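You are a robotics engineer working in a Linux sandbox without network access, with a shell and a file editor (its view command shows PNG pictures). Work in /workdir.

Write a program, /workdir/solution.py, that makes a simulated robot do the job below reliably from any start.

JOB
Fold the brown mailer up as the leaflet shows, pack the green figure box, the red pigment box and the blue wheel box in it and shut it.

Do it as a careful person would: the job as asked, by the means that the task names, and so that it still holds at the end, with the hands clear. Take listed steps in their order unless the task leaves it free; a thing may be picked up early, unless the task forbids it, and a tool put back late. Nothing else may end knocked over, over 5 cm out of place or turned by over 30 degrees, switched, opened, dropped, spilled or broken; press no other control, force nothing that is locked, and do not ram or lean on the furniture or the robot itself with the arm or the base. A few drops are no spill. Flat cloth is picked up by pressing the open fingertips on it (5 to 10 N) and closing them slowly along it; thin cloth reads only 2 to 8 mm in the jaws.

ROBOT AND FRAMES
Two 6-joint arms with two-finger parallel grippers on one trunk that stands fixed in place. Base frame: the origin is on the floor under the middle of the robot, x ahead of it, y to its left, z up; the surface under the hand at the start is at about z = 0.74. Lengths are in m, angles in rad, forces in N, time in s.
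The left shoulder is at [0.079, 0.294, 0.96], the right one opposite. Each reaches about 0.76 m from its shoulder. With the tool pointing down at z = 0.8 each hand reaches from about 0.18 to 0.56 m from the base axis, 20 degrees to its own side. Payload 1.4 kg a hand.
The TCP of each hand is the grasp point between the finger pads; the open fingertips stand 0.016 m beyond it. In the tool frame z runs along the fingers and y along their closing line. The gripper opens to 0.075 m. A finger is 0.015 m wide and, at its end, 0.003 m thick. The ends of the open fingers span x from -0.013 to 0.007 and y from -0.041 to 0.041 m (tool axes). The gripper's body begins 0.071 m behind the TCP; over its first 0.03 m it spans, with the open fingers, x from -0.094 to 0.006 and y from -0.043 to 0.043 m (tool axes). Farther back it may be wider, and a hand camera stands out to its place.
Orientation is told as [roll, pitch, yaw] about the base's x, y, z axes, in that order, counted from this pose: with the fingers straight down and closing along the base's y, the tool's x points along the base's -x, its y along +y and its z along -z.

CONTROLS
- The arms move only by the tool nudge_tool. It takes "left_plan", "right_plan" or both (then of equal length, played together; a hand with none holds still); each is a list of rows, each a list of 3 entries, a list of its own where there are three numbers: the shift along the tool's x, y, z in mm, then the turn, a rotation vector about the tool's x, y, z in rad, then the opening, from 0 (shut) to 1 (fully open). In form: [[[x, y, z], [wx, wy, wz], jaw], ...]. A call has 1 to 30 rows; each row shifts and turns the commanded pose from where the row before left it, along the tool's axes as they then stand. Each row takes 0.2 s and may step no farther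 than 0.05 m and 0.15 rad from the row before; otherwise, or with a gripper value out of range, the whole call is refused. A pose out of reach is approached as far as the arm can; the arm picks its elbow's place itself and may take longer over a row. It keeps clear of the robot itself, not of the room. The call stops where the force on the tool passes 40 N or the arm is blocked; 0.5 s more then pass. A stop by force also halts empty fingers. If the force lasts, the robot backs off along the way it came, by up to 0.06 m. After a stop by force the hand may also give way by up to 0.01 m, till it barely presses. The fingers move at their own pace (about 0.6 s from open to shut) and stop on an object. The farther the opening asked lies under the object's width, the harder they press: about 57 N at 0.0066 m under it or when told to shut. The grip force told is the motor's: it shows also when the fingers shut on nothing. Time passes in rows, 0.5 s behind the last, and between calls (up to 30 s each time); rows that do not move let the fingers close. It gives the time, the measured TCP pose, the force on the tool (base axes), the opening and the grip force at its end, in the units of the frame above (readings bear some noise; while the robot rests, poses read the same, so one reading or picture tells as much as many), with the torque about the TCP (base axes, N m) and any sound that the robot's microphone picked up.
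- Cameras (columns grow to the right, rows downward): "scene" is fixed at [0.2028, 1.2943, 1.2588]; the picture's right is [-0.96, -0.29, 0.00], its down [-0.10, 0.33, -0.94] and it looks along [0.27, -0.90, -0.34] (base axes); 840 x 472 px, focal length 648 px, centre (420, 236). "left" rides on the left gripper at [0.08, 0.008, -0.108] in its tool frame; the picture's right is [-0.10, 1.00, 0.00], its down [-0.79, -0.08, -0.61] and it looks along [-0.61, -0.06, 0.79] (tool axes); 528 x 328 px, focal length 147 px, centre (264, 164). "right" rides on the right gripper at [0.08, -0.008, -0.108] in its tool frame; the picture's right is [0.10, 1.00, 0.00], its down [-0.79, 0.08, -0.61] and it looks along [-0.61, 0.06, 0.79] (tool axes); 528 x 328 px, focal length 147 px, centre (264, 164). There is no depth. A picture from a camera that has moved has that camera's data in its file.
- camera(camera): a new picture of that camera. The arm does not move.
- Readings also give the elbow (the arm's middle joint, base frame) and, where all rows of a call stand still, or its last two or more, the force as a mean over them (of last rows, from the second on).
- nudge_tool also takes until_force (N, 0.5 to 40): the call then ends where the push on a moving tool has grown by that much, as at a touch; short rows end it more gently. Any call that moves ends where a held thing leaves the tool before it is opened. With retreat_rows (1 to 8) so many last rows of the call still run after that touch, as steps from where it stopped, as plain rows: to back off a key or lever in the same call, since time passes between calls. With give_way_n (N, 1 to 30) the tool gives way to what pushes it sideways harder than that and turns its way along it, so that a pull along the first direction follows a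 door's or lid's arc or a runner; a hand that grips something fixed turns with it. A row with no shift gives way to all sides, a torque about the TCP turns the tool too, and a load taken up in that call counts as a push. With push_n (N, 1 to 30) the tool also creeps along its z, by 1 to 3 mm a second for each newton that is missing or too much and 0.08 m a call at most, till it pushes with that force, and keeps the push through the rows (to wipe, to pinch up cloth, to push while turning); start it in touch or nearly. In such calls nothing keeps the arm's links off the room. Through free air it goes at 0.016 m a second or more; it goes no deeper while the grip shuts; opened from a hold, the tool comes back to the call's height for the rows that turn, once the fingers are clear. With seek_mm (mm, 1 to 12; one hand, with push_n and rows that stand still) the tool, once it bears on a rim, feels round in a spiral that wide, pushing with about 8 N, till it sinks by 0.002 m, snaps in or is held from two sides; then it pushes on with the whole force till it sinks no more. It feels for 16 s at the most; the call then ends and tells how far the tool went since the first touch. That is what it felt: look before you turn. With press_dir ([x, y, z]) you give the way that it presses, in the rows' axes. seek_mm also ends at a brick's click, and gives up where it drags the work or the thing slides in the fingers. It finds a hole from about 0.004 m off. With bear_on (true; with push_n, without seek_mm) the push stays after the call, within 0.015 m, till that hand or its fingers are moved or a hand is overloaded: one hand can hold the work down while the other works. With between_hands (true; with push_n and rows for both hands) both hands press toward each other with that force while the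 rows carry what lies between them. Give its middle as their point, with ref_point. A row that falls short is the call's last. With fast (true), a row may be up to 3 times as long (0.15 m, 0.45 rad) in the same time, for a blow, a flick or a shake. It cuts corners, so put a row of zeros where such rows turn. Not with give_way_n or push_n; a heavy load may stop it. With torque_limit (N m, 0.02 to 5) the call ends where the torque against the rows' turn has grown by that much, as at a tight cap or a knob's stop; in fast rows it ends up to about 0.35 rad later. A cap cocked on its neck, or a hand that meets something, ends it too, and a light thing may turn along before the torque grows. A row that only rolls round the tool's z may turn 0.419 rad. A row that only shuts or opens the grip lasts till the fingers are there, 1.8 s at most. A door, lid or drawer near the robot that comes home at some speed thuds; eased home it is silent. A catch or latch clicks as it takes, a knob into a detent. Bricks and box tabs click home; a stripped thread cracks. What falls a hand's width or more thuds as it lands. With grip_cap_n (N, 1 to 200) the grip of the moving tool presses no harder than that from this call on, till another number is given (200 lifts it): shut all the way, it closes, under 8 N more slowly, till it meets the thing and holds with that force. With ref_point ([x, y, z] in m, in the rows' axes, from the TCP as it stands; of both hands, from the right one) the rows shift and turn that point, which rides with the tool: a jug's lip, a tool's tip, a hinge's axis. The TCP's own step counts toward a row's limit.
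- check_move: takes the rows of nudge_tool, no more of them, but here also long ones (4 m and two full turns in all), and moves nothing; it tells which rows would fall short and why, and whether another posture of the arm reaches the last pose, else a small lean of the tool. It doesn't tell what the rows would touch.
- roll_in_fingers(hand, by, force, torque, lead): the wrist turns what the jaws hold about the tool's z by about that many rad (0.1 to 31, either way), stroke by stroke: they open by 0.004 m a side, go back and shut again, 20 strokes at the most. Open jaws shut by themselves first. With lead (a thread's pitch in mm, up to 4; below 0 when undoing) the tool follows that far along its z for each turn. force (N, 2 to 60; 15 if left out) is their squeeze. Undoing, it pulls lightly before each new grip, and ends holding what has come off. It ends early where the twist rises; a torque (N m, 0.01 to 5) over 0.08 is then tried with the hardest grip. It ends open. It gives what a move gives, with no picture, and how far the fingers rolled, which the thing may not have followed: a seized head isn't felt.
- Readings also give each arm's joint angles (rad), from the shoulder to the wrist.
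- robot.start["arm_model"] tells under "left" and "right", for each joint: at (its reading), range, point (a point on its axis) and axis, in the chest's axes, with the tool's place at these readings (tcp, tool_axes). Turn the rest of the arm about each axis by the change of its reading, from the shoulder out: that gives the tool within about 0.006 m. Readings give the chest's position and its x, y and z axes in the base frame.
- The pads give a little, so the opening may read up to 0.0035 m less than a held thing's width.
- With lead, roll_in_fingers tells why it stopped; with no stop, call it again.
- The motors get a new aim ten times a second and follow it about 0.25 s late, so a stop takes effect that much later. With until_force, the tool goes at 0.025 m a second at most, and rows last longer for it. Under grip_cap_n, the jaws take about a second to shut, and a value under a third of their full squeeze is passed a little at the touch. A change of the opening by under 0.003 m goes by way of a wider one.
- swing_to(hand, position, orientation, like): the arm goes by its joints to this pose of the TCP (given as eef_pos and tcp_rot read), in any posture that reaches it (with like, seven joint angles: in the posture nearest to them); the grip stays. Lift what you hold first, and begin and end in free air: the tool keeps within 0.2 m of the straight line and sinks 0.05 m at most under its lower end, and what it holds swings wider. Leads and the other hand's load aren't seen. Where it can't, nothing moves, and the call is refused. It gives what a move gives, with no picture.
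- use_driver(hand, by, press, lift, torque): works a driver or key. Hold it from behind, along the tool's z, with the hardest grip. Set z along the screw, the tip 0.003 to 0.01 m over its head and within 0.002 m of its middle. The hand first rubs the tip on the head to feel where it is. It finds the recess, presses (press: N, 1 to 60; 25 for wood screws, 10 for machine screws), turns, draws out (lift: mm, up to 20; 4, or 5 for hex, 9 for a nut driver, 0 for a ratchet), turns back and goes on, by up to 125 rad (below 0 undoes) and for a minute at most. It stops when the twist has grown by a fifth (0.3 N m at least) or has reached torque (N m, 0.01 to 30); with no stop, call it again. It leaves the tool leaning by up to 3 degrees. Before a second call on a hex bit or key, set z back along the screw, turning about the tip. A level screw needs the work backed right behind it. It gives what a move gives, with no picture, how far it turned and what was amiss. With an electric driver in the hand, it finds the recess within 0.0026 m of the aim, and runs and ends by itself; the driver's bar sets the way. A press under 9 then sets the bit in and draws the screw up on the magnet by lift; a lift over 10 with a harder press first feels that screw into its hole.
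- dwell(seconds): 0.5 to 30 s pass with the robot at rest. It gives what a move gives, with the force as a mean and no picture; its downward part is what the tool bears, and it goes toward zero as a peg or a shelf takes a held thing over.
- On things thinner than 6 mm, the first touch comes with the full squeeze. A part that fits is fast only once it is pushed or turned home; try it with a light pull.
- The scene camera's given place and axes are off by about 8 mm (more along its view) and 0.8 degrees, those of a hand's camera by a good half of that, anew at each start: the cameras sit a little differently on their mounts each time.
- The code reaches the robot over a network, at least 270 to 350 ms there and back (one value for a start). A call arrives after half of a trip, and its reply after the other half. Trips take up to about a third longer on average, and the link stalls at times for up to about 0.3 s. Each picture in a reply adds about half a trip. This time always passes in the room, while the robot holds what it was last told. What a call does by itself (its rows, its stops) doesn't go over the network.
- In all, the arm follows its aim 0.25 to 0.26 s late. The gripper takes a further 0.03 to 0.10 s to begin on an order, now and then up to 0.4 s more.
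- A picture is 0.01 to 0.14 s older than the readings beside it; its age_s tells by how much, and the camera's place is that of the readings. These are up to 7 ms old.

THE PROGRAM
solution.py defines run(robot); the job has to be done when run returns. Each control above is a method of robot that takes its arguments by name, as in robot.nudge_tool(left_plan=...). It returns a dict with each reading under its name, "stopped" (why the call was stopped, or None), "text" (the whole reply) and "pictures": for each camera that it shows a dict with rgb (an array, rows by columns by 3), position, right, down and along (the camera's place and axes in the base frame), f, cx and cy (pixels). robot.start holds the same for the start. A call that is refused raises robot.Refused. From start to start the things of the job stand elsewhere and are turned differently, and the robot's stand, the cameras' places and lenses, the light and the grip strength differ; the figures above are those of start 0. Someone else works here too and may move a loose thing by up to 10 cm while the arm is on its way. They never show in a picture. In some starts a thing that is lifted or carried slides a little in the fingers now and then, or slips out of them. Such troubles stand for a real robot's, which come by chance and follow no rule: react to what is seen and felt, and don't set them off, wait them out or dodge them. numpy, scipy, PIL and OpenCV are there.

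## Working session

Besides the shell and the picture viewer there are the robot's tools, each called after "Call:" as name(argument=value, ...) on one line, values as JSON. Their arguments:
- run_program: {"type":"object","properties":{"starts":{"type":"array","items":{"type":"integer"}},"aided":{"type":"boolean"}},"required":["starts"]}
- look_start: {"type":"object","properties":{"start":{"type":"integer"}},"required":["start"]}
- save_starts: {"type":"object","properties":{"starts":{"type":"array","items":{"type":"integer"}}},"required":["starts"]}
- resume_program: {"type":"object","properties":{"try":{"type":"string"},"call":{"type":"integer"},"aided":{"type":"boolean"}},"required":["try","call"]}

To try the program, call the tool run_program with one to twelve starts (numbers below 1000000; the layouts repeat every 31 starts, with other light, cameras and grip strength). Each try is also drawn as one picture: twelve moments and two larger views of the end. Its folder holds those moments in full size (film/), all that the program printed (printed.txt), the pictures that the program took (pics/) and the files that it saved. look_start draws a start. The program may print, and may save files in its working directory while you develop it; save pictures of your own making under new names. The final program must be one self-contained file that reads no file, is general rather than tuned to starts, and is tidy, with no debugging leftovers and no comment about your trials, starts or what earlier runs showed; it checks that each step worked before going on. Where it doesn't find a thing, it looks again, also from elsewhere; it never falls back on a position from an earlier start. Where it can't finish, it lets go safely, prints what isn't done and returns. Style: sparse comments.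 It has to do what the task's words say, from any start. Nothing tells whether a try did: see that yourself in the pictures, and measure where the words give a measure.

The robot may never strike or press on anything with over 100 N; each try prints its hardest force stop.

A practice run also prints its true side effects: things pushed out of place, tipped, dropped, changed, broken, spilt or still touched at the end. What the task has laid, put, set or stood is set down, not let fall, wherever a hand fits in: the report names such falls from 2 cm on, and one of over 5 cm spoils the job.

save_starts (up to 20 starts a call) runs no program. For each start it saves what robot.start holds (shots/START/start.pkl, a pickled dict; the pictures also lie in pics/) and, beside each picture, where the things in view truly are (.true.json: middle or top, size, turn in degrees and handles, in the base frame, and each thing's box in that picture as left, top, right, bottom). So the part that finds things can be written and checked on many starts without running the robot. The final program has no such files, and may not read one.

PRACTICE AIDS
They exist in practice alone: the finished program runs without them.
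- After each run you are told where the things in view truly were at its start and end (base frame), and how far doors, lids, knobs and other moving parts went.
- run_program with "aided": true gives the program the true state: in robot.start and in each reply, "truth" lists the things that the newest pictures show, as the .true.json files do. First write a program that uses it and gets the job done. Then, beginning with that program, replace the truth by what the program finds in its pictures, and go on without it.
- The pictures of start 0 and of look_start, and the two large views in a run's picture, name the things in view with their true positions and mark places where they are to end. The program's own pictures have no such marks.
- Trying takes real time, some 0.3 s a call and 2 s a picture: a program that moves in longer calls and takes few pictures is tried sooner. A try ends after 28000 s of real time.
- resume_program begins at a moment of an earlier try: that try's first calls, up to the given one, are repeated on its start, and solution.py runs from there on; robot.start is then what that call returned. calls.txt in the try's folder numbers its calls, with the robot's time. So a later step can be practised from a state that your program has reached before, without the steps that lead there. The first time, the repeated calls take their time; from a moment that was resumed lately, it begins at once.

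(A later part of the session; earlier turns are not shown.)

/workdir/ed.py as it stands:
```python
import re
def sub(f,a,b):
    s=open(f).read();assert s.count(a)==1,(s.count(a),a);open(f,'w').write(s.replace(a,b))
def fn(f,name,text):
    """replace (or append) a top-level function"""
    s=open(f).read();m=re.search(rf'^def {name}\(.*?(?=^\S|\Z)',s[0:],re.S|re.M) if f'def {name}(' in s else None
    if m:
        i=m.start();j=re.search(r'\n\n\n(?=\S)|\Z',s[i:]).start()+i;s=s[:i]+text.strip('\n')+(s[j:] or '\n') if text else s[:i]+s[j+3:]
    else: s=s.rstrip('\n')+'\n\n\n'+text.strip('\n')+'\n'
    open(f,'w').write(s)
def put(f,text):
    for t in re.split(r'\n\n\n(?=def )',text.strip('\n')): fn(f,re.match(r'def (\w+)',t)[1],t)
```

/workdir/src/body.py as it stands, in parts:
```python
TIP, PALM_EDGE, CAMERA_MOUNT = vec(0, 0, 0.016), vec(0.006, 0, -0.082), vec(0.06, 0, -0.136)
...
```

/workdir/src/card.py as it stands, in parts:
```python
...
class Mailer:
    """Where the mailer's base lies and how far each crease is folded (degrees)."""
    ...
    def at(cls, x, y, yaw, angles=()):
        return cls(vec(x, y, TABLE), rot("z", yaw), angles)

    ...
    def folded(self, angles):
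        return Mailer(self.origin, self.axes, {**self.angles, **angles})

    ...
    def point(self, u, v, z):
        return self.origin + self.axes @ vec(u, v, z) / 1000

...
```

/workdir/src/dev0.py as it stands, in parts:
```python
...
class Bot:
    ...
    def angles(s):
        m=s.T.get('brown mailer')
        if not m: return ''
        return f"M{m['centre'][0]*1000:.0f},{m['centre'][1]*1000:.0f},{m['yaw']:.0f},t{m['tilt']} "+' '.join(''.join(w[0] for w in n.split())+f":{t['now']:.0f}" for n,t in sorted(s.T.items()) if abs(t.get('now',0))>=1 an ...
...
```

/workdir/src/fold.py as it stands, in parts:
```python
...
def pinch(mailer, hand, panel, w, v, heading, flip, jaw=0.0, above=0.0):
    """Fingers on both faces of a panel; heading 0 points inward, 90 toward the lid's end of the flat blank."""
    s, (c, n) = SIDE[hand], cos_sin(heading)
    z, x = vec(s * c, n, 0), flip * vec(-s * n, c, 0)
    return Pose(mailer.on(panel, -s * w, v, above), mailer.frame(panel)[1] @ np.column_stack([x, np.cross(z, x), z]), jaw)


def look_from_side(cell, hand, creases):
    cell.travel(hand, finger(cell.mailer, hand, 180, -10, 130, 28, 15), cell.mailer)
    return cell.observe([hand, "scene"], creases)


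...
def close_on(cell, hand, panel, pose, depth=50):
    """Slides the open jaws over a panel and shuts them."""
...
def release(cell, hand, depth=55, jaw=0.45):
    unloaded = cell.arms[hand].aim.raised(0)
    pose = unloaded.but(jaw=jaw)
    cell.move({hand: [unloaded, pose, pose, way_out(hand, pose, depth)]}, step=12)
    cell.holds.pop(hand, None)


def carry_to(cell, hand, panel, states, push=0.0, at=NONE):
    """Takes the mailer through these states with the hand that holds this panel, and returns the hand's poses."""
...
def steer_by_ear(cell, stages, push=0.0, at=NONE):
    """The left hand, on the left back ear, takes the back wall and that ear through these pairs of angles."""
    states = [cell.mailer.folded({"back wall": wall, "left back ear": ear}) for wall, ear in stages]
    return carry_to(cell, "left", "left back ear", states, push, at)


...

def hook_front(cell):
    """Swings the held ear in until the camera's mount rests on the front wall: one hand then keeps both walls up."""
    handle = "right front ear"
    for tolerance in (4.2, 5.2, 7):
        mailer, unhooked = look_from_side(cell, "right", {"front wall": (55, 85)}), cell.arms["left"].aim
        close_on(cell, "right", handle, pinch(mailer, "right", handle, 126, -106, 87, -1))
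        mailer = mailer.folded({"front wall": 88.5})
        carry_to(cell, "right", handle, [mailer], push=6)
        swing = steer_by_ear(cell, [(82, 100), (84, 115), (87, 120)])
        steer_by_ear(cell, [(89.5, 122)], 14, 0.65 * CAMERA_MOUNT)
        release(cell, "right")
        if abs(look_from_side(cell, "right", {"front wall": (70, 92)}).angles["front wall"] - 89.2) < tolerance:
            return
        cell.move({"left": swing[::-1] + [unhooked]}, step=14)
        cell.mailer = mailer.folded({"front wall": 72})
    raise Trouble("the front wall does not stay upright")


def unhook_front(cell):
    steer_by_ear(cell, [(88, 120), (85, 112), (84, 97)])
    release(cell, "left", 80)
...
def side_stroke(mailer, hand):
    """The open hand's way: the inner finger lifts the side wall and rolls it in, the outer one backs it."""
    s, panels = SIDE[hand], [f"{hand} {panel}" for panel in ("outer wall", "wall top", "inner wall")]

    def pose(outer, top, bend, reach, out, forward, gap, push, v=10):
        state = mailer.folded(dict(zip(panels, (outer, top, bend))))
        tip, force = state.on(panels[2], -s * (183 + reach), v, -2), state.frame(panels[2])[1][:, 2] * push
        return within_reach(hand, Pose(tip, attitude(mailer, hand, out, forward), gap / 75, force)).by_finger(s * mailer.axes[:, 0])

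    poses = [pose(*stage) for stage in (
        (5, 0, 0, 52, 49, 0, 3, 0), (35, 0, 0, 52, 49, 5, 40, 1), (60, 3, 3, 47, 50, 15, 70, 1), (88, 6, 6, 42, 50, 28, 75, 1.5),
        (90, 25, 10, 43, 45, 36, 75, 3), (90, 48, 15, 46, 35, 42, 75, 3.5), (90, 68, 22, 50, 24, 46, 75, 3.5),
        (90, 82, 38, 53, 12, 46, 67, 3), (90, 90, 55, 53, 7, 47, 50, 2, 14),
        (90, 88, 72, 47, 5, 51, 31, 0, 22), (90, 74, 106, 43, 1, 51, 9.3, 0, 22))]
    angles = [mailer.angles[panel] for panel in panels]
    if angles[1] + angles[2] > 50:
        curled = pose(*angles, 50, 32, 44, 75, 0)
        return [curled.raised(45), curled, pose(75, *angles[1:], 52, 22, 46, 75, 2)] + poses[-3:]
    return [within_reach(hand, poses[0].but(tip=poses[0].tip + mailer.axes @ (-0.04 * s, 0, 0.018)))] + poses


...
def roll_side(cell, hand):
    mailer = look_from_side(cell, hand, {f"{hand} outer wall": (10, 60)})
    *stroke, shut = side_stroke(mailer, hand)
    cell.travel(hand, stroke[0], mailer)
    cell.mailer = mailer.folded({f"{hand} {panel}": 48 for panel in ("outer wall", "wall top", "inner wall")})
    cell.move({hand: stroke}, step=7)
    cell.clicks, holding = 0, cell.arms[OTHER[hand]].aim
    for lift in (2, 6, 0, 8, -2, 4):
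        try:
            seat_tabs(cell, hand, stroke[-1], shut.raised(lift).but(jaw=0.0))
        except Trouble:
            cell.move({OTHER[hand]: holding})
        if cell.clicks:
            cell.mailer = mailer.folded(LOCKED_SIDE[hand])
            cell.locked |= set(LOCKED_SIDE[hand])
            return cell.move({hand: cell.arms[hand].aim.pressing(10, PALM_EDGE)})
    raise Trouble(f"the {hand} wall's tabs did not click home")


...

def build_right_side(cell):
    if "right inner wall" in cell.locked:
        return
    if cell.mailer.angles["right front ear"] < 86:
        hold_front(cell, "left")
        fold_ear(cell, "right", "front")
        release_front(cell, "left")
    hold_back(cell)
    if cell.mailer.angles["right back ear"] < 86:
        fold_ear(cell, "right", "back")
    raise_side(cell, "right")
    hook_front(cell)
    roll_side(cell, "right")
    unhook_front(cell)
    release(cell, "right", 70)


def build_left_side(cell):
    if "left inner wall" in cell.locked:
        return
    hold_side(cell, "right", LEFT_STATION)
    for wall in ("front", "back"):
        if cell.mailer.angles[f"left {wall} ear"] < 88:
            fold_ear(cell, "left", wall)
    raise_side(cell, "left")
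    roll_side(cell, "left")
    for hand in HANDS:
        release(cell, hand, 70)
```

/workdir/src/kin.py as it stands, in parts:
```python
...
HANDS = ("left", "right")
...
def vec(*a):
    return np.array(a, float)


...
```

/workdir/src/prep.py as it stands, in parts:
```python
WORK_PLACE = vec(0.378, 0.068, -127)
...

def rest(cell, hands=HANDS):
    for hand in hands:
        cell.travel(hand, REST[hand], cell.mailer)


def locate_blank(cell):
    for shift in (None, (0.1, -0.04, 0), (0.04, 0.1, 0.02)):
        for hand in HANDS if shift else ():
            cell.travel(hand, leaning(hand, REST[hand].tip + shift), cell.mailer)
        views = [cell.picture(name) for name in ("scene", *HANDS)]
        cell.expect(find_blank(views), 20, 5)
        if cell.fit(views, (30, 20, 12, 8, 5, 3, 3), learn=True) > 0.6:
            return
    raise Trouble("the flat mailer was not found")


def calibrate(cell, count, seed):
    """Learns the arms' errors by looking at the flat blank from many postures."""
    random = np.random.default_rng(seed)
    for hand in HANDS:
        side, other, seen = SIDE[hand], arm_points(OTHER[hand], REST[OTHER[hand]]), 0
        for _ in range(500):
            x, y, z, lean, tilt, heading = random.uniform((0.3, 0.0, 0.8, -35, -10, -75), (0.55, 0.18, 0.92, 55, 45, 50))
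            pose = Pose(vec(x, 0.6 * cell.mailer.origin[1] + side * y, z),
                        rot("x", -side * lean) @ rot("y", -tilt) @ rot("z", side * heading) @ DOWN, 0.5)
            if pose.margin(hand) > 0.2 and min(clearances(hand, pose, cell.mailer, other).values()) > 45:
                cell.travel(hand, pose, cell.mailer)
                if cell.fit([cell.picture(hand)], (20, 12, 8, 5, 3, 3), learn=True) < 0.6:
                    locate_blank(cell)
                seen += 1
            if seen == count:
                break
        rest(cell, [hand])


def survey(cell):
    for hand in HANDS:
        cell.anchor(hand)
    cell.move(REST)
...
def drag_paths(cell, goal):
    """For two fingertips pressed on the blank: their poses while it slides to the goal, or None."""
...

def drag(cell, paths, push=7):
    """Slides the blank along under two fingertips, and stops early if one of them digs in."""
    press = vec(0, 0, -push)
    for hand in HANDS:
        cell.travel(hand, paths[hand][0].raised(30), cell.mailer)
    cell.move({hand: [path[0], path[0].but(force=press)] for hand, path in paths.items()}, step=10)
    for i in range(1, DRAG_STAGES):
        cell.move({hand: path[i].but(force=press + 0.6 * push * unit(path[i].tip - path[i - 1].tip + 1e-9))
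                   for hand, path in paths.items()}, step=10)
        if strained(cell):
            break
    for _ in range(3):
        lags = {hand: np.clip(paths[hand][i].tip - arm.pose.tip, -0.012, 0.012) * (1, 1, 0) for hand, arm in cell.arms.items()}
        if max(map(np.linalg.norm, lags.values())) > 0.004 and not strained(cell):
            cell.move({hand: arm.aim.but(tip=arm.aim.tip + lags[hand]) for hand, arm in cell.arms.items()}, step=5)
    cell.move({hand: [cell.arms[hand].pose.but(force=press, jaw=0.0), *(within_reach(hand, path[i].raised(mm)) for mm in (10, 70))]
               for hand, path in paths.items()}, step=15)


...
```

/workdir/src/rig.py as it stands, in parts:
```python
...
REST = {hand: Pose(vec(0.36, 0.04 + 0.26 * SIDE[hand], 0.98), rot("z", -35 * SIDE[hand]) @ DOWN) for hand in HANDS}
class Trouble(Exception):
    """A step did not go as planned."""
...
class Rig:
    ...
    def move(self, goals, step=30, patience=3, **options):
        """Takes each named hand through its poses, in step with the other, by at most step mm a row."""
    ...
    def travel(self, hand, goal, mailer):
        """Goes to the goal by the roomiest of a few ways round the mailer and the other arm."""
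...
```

```bash
cd /workdir && awk '/^TROUBLE 508/,/^TROUBLE 629/' runs/138_start170/log.txt | grep -v 'out of reach' | cut -c1-150 | head -52; cat src/card.py | sed -n 1,45p
```

```text
TROUBLE 508 the right wall's tabs did not click home roll_side
## t 449,66,-89 fw:92 bw:90 lbe:117 rfe:95 rbe:95 row:90 rwt:52 riw:12
release R112,-16,79 e12,8,4 F0,1,0 g43 rwt:36 rbe:90 M:450,72,-90,0
let_go R289,-66,241 e-1,-0,1 F-0,-1,-1 rbe:87 l:-30
release L-68,6,55 e2,-3,-4 F1,1,-0 g32 fw:55 bw:66 lbe:70 rfe:90 M:464,47,-90,0
let_go L-230,-93,240 e-1,4,-0 F1,0,-0 row:49
== take_stock 513 t1099.2
 est-true 0.8,10.8,1.3 lbe+48 row-5 riw+25 s0.81
 est-true 1.6,11.9,1.5 rwt-10 riw+15 s0.88
 est-true -0.3,8.1,0.9 rwt-16 riw+25 s0.88
== hold_back+ 526 t1157.4
 est-true 0.8,8.2,1.1 rwt-15 riw+24 s0.86
 est-true -1.2,10.5,0.9 rbe-5 rwt-18 riw+19 s0.84
close_on R64,-85,37 e-1,1,1 F1,-0,2 g2.2 
carry_to R44,-111,38 e2,3,2 F0,-0,2 g2.2 fw:53 bw:63 M:446,56,-96,0
carry_to R64,-60,46 e-1,3,2 F2,-1,7 g2.2 fw:86 M:445,59,-96,0
 est-true 1.7,10.6,1.6 rwt-17 riw+21 s0.94
close_on L-102,57,27 e2,-2,-1 F0,-3,2 g2.2 lbe:74
carry_to L-95,48,25 e2,-2,0 F0,0,0 g2.2 bw:83 lbe:99
carry_to L-96,48,26 e2,-1,1 F1,-3,12 g2.2 bw:87
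release R91,-72,91 e-0,-1,-2 F-1,1,-1 g34 fw:71
== fold_earrb+ 544 t1198.2
 est-true -2.2,11.7,0.7 rwt-16 riw+22 s0.90
fold_ear R131,-7,77 e1,4,3 F0,1,1 row:68 rwt:38
fold_ear R80,8,88 e11,-0,-3 F-1,-0,-0 lbe:103 row:90 riw:10 rfe:93 rwt:34 rbe:90 M:452,79,-95,0
look_from_si R180,-12,129 e0,-2,-1 F-0,0,-0 fw:73 row:51 rwt:37
 est-true -1.7,8.2,0.9 rwt-17 riw+21 s0.91
== raise_sider+ 553 t1221.8
 est-true -2.8,10.6,0.8 rwt-15 riw+23 s0.91
== hook_front+ 556 t1224.6
 est-true -2.5,11.2,0.8 rwt-14 riw+23 s0.88
close_on R99,-59,100 e-1,-0,-1 F1,-0,1 g45 rfe:90
close_on R100,-49,49 e1,-1,-2 F1,-1,1 g2.2 row:48 rbe:86
carry_to R100,-37,47 e0,-1,0 F1,-2,7 g2.2 fw:86
carry_to L-85,55,25 e-11,-0,0 F-3,0,0 g2.2 bw:84 lbe:116 M:454,76,-96,0
carry_to L-82,56,24 e-9,1,-1 F-1,-1,13 g2.2 bw:88 lbe:120
release R101,-37,98 e1,-2,-3 F1,0,-0 g34 
look_from_si R179,-11,129 e-1,-1,-1 F0,1,-0 row:41 rwt:31
 est-true 1.7,10.6,0.3 rwt-6 riw+28 s0.82
== roll_sider+ 568 t1251.6
 est-true 1.7,10.0,0.3 rwt-5 riw+28 s0.84
 TXT stopped in row 30 (right hand): the held thing left the tool; the commanded pose is now the measured one
roll_side L-90,48,25 e-12,2,0 F-2,0,11 g2.2 R141,24,29 e47,2,-1 F6,-1,5 g32 bw:86 lbe:117 row:4 riw:-7 rfe:50 rwt:127 rbe:51 M:458,76,-94,0
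roll_side R141,24,29 e47,2,-1 F6,-1,5 g32 
seat_tabs R141,24,29 e47,2,-5 F5,0,3 g32 
seat_tabs R137,29,33 e43,7,3 F8,-1,25 g32 riw:-2 rwt:122 rbe:48
seat_tabs R141,28,30 e47,6,-3 F6,-0,2 g32 
seat_tabs R140,25,32 e40,3,-4 F7,-1,1 g32 rfe:53 M:457,78,-94,1
seat_tabs R136,26,33 e36,4,-2 F6,-1,23 g32 
seat_tabs R136,27,33 e36,5,-2 F5,0,22 g32 
seat_tabs R136,27,33 e36,5,-2 F7,-1,22 g31 
seat_tabs R140,25,30 e46,3,-5 F6,-1,4 g29 row:-0 riw:-6 rfe:48 rwt:127


def mirrored(points):
    return points + [(-u, v) for u, v in reversed(points)]


def blank_panels():
    """name: (parent, a point on the crease, direction away from it, outline); flat, in mm, u right, v to the lid."""
    panels = {
        "base": (None, (0, 0), (0, 1), mirrored([(103.2, -61.5), (103.2, 61.5)])),
        "front wall": ("base", (0, -61.5), (0, -1), mirrored([(99.8, -134.3), (99.8, -61.5)])),
        "back wall": ("base", (0, 61.5), (0, 1), mirrored([(99.8, 61.5), (99.8, 134.3)])),
        "lid": ("back wall", (0, 134.3), (0, 1), mirrored([(92.5, 134.3), (92.5, 254.1)])),
        "tuck flap": ("lid", (0, 254.1), (0, 1), mirrored([(87, 254.1), (87, 302), (82, 315), (69, 320.6)])),
    }
    ear = [(0, 3), (52, 3), (57, 7), (57, 54), (31, 67.5), (0, 70)]
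    wing = [(0, 2), (15, 5), (32, 15), (50, 34), (64, 53), (64, 89), (0, 113)]
    for side in HANDS:
        s = -SIDE[side]
        for name, parent, crease, outline in (
                ("front ear", "front wall", 99.8, [(a, -61.5 - b) for a, b in reversed(ear)]),
                ("back ear", "back wall", 99.8, [(a, 61.5 + b) for a, b in ear]),
                ("lid wing", "lid", 92.5, [(a, 134.3 + b) for a, b in wing]),
                ("outer wall", "base", 103.2, [(0, -62), (73, -62), (73, 62), (0, 62)]),
                ("wall top", side + " outer wall", 176.2, [(0, -58), (6.8, -58), (6.8, 58), (0, 58)]),
                ("inner wall", side + " wall top", 183.0, [(0, -58), (70.6, -55), (70.6, 55), (0, 58)])):
            points = [(s * (crease + a), b) for a, b in outline]
            panels[f"{side} {name}"] = (parent, (s * crease, 0), (s, 0), points[::int(s)])
    return panels


def half_planes(outline):
    corners = np.array(outline, float)
    edges = np.roll(corners, -1, 0) - corners
    normals = edges[:, ::-1] * (1, -1) / np.linalg.norm(edges, axis=1)[:, None]
    return normals, (normals * corners).sum(1)


def beyond(panel, flat):
    """How far flat points (mm) lie outside a panel's outline."""
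    normals, limits = BOUNDS[panel]
    return (flat @ normals.T - limits).max(-1)


TABLE = 0.74
```

```bash
cd /workdir && cat > e1.py <<'E'
from ed import *
put('src/prep.py','''
def rest(cell, hands=HANDS):
    """Relative rows drift in the long run, so each rest sets the command anew."""
    for hand in hands:
        cell.arms[hand].anchored = False
        cell.travel(hand, REST[hand], cell.mailer)


def place_blank(cell):
    """Slides and turns the flat blank to the work place; wide turns are made further left, away from the boxes."""
    weights, most, slip = vec(1, 1, 0.0025), vec(0.02, 0.02, 12), 0.0
    rest(cell)
    locate_blank(cell)
    for _ in range(20):
        place = cell.mailer.place
        way = WORK_PLACE - place
        way[2] = (way[2] + 200) % 360 - 200
        if np.linalg.norm(way[:2]) < 0.012 and abs(way[2]) < 3.5:
            return calibrate(cell, 9, 2)
        if abs(way[2]) > 50:
            way[2] = np.sign(way[2]) * 45
            way[:2] = vec(0.44, 0.09) - Mailer.at(*place[:2], place[2] + way[2]).point(0, 70, 0)[:2]
        else:
            # The fingertips slip on the card, so they go farther by the share that was lost last time.
            way += np.clip(slip * way, -most, most)
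        for way in np.outer((1, 0.7, 0.45, 0.25), way):
            paths = drag_paths(cell, place + way)
            if paths:
                break
        else:
            raise Trouble("the mailer is out of reach")
        drag(cell, paths, 7 + slip)
        rest(cell)
        locate_blank(cell)
        gained = (cell.mailer.place - place + 180) % 360 - 180
        slip = 1 / np.clip((gained * weights) @ (way * weights) / np.sum((way * weights) ** 2), 1 / 3, 1) - 1
    raise Trouble("the mailer would not slide into place")
''')
sub('src/prep.py',"def drag(cell, paths, push=7):","def drag(cell, paths, push):")
put('src/fold.py','''
def hook_front(cell):
    """Swings the held ear in until the camera's mount rests on the front wall: one hand then keeps both walls up."""
    handle, push = "right front ear", 14
    for least in (85, 84, 82, 82):
        mailer, unhooked = look_from_side(cell, "right", {"front wall": (55, 85)}), cell.arms["left"].aim
        close_on(cell, "right", handle, pinch(mailer, "right", handle, 126, -106, 87, -1))
        mailer = mailer.folded({"front wall": 88.5})
        carry_to(cell, "right", handle, [mailer], push=6)
        swing = steer_by_ear(cell, [(82, 100), (84, 115), (87, 120)])
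        steer_by_ear(cell, [(89.5, 122)], push, 0.65 * CAMERA_MOUNT)
        release(cell, "right")
        angle = look_from_side(cell, "right", {"front wall": (70, 92)}).angles["front wall"]
        if least < angle < 93.5:
            return
        push -= 3 * (angle > least)
        cell.move({"left": swing[::-1] + [unhooked]}, step=14)
        cell.mailer = mailer.folded({"front wall": 72})
    raise Trouble("the front wall does not stay upright")
''')
sub('src/fold.py',"if angles[1] + angles[2] > 50:","if angles[1] + angles[2] > 85:")
sub('src/fold.py',"""    cell.move({hand: stroke}, step=7)
""","""    cell.move({hand: stroke}, step=7)
    if cell.arms[hand].pose.tip[2] > shut.tip[2] + 0.025:
        cell.move({hand: stroke[::-1]}, step=14)
        cell.mailer = mailer.folded({f"{hand} outer wall": 45, f"{hand} wall top": 30})
        raise Trouble(f"the {hand} inner wall has caught on the tray's rim")
""")
E
python e1.py; ./x 'try: roll_side(c,"right")
except Trouble as e: report(e)
let_go(c);take_stock(c);chain(c,5,7,tries=2)' -r 138_start170:roll_sider
```

```text
resume 138_start170 463
```

Call:
resume_program(try="138_start170", call=463, aided=true)

```text
start 170: the program ran to its end; ended at 1361 s after 153 calls; force stops 0; side effects: none; picture: runs/141_start170/film.png
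truly, at the start (base frame, m): brown mailer middle [0.331, 0.085, 0.741], turned -91.0 degrees; green figure box middle [0.295, -0.243, 0.748], turned 88.0 degrees; brown mailer inside top [0.335, 0.085, 0.743], turned -91.0 degrees; red pigment box middle [0.463, -0.302, 0.748], turned 167.0 degrees; blue wheel box middle [0.529, -0.156, 0.748], turned 33.0 degrees; brown mailer front wall middle [0.233, 0.088, 0.741], turned to 0.0 degrees (shut 90.0, open 0.0); brown mailer back wall middle [0.429, 0.083, 0.741], turned to -0.0 degrees (shut 90.0, open 0.0); brown mailer left outer wall middle [0.334, 0.225, 0.741], turned to 0.0 degrees (shut 90.0, open 0.0); brown mailer left front ear middle [0.237, 0.215, 0.741], turned to -0.0 degrees (shut 90.0, open 0.0); brown mailer left back ear middle [0.431, 0.211, 0.741], turned to 0.0 degrees (shut 90.0, open 0.0); brown mailer right outer wall middle [0.328, -0.055, 0.741], turned to 0.0 degrees (shut 90.0, open 0.0); brown mailer right inner wall middle [0.326, -0.134, 0.741], turned to 0.0 degrees (shut 90.0, open 0.0); brown mailer left wall top middle [0.335, 0.265, 0.741], turned to 0.0 degrees (shut 90.0, open 0.0); brown mailer right front ear middle [0.231, -0.04, 0.741], turned to -0.0 degrees (shut 90.0, open 0.0); brown mailer right wall top middle [0.327, -0.094, 0.741], turned to 0.0 degrees (shut 90.0, open 0.0); brown mailer right back ear middle [0.425, -0.045, 0.741], turned to 0.0 degrees (shut 90.0, open 0.0)
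truly, at the end (base frame, m): brown mailer middle [0.439, 0.001, 0.741], turned -91.0 degrees; green figure box middle [0.313, -0.332, 0.748], turned -2.0 degrees; brown mailer inside top [0.443, 0.001, 0.743], turned -91.0 degrees; red pigment box middle [0.434, -0.333, 0.748], turned 179.0 degrees; blue wheel box middle [0.564, -0.334, 0.748], turned -7.0 degrees; brown mailer left wall top middle [0.441, 0.101, 0.815], turned to 89.1 degrees (shut 90.0, open 0.0); brown mailer left front ear middle [0.404, 0.102, 0.779], turned to 89.5 degrees (shut 90.0, open 0.0); brown mailer right wall top middle [0.436, -0.1, 0.815], turned to 89.0 degrees (shut 90.0, open 0.0); brown mailer left inner wall middle [0.441, 0.097, 0.779], turned to 90.3 degrees (shut 90.0, open 0.0); brown mailer left outer wall middle [0.441, 0.104, 0.778], turned to 89.6 degrees (shut 90.0, open 0.0); brown mailer right front ear middle [0.399, -0.098, 0.779], turned to 89.5 degrees (shut 90.0, open 0.0); brown mailer right inner wall middle [0.436, -0.096, 0.779], turned to 90.5 degrees (shut 90.0, open 0.0); brown mailer right outer wall middle [0.436, -0.103, 0.778], turned to 89.6 degrees (shut 90.0, open 0.0); brown mailer left back ear middle [0.478, 0.1, 0.779], turned to 89.5 degrees (shut 90.0, open 0.0); brown mailer right back ear middle [0.473, -0.1, 0.779], turned to 89.5 degrees (shut 90.0, open 0.0); brown mailer front wall middle [0.374, 0.002, 0.778], turned to 84.4 degrees (shut 90.0, open 0.0)
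truly, parts that move: brown mailer front wall turns from 90 (shut) to 0 (open) degrees: 0 at the start, 0 to 94.2 on the way, 84.4 at the end; brown mailer back wall turns from 90 (shut) to 0 (open) degrees: -0 at the start, -0 to 147.9 on the way, 84.4 at the end; brown mailer left outer wall turns from 90 (shut) to 0 (open) degrees: 0 at the start, -0.1 to 89.9 on the way, 89.6 at the end; brown mailer left front ear turns from 90 (shut) to 0 (open) degrees: -0 at the start, -0 to 165.8 on the way, 89.5 at the end; brown mailer left back ear turns from 90 (shut) to 0 (open) degrees: 0 at the start, -11.3 to 119.9 on the way, 89.5 at the end; brown mailer right outer wall turns from 90 (shut) to 0 (open) degrees: 0 at the start, -0.1 to 90.3 on the way, 89.6 at the end; brown mailer right inner wall turns from 90 (shut) to 0 (open) degrees: 0 at the start, -0.1 to 104.7 on the way, 90.5 at the end; brown mailer left wall top turns from 90 (shut) to 0 (open) degrees: 0 at the start, 0 to 90.7 on the way, 89.1 at the end
```

```bash
cd /workdir && grep -vE 'out of reach|^seat_tabs' runs/141*/log.txt | cut -c1-150 | awk '1;/^## 5/{exit}' | tail -n +2 | head -56; grep -E '^##|TROUBLE' runs/141*/log.txt | cut -c1-150
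```

```text
== roll_sider 463 t973.0
 est-true -0.5,8.4,0.6 s0.90
roll_side R84,52,78 e-10,30,48 F1,-1,8 g31 row:90 riw:26 rfe:90 rwt:66 rbe:90 M:446,57,-93,0
roll_side R275,9,30 e-1,-1,2 F-1,0,-1 g2.5 row:49 riw:12 rwt:36
TROUBLE 471 the right inner wall has caught on the tray's rim
## t 446,57,-93 fw:92 bw:90 l:-30 lbe:119 rfe:90 rbe:90 rlw:10 row:49 rwt:36 riw:12
release R320,9,69 e-1,-1,1 F0,-0,-0 g33 
let_go R289,-66,242 e-1,-0,2 F0,0,-2 rbe:87
release L-70,11,50 e-0,3,-8 F0,1,-2 g32 fw:55 bw:66 lbe:70 M:467,53,-96,0
== take_stock 477 t1015.7
 est-true -1.6,11.5,1.2 lbe+48 s0.80
 est-true 1.5,10.8,1.7 s0.89
 est-true -1.0,7.7,1.0 s0.89
== hold_back 494 t1072.0
 est-true -0.5,9.0,1.1 rwt+5 s0.86
 est-true -1.2,11.2,1.0 rwt+6 riw-6 s0.85
close_on R63,-82,38 e-2,4,2 F1,-1,0 g2.2 bw:64
carry_to R62,-106,38 e2,4,2 F-1,1,-1 g2.2 M:446,56,-96,0
carry_to R65,-60,45 e0,4,1 F1,-2,7 g2.2 fw:86 bw:62 M:445,58,-96,0
 est-true 1.5,10.4,1.6 rwt+6 s0.94
close_on L-102,60,28 e1,0,0 F-1,-2,2 g2.2 lbe:74
carry_to L-96,50,27 e1,-0,2 F0,1,-1 g2.2 bw:83 lbe:99
carry_to L-96,50,27 e2,1,3 F1,-4,13 g2.2 bw:87
release R89,-71,91 e-1,-1,-1 F-2,1,-1 g34 fw:72 M:447,58,-95,0
== fold_earrb 512 t1113.2
 est-true -2.5,11.0,0.9 s0.89
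fold_ear R126,-12,81 e-5,-1,7 F1,-3,3 row:63 riw:18 rwt:62
fold_ear R70,16,97 e1,8,6 F-1,2,-1 lbe:107 row:69 rwt:74 M:434,68,-103,0
look_from_si R181,-11,128 e1,-1,-2 F0,-0,1 row:49 riw:12 rwt:43
 est-true -0.1,8.0,0.8 s0.91
== raise_sider 521 t1139.2
 est-true -1.8,10.7,0.7 s0.91
== hook_front 524 t1142.6
 est-true -1.4,11.4,0.8 s0.92
close_on R100,-45,48 e1,-0,-2 F1,0,-0 g2.2 fw:76 row:44 rwt:41
carry_to R100,-37,45 e0,-1,-1 F1,-1,6 g2.2 fw:87
carry_to L-93,51,26 e0,-1,1 F1,-0,2 g2.2 bw:84 lbe:116
carry_to L-91,52,26 e2,1,2 F1,-4,13 g2.2 bw:88 lbe:119
release R100,-36,99 e1,-1,-3 F0,1,-1 g34 
 est-true 0.1,12.7,0.6 rwt+5 s0.89
== roll_sider+ 536 t1171.5
 est-true 1.3,11.9,0.5 rwt+6 s0.86
roll_side R91,16,32 e-3,-6,3 F-0,-2,2 g31 row:90 riw:63 rwt:93 rbe:90 M:436,68,-102,0
 TXT heard: click, click
roll_side R99,21,35 e-1,-1,-4 F-2,1,6 g14 
carry_to L-97,51,27 e-0,1,1 F-1,1,-0 g2.2 bw:84 lbe:97
release L-89,-9,80 e-1,1,0 F0,1,-1 g34 lbe:71
release R101,-32,81 e1,-0,-2 F-0,0,-1 g34 
## 5 437,69,-103 fw:88 bw:84 lbe:71 row:90 rwt:90 riw:90
TROUBLE 471 the right inner wall has caught on the tray's rim
## t 446,57,-93 fw:92 bw:90 l:-30 lbe:119 rfe:90 rbe:90 rlw:10 row:49 rwt:36 riw:12
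## 5 437,69,-103 fw:88 bw:84 lbe:71 row:90 rwt:90 riw:90
## 6 439,1,-91 fw:84 lfe:90 lbe:90 low:90 lwt:89 liw:90
```

```bash
cd /workdir && cat > e1.py <<'E'
from ed import *
sub('src/fold.py','''def build_right_side(cell):''','''def ear_stands_out(mailer, hand, wall):
    """A side wall that is up already bars the fingertip's way to the ear, and presses it home by itself."""
    return mailer.angles[f"{hand} {wall} ear"] < (86 if mailer.angles[f"{hand} outer wall"] < 20 else 72)


def build_right_side(cell):''')
sub('src/fold.py','if cell.mailer.angles["right front ear"] < 86:','if ear_stands_out(cell.mailer, "right", "front"):')
sub('src/fold.py','if cell.mailer.angles["right back ear"] < 86:','if ear_stands_out(cell.mailer, "right", "back"):')
sub('src/fold.py','if cell.mailer.angles[f"left {wall} ear"] < 88:','if ear_stands_out(cell.mailer, "left", wall):')
E
python e1.py; ./final && awk 'length>140' solution.py | wc -l && cp -r src bak/src_142 && ./x 'chain(c,0,99,tries=4)'
```

```text
0
```

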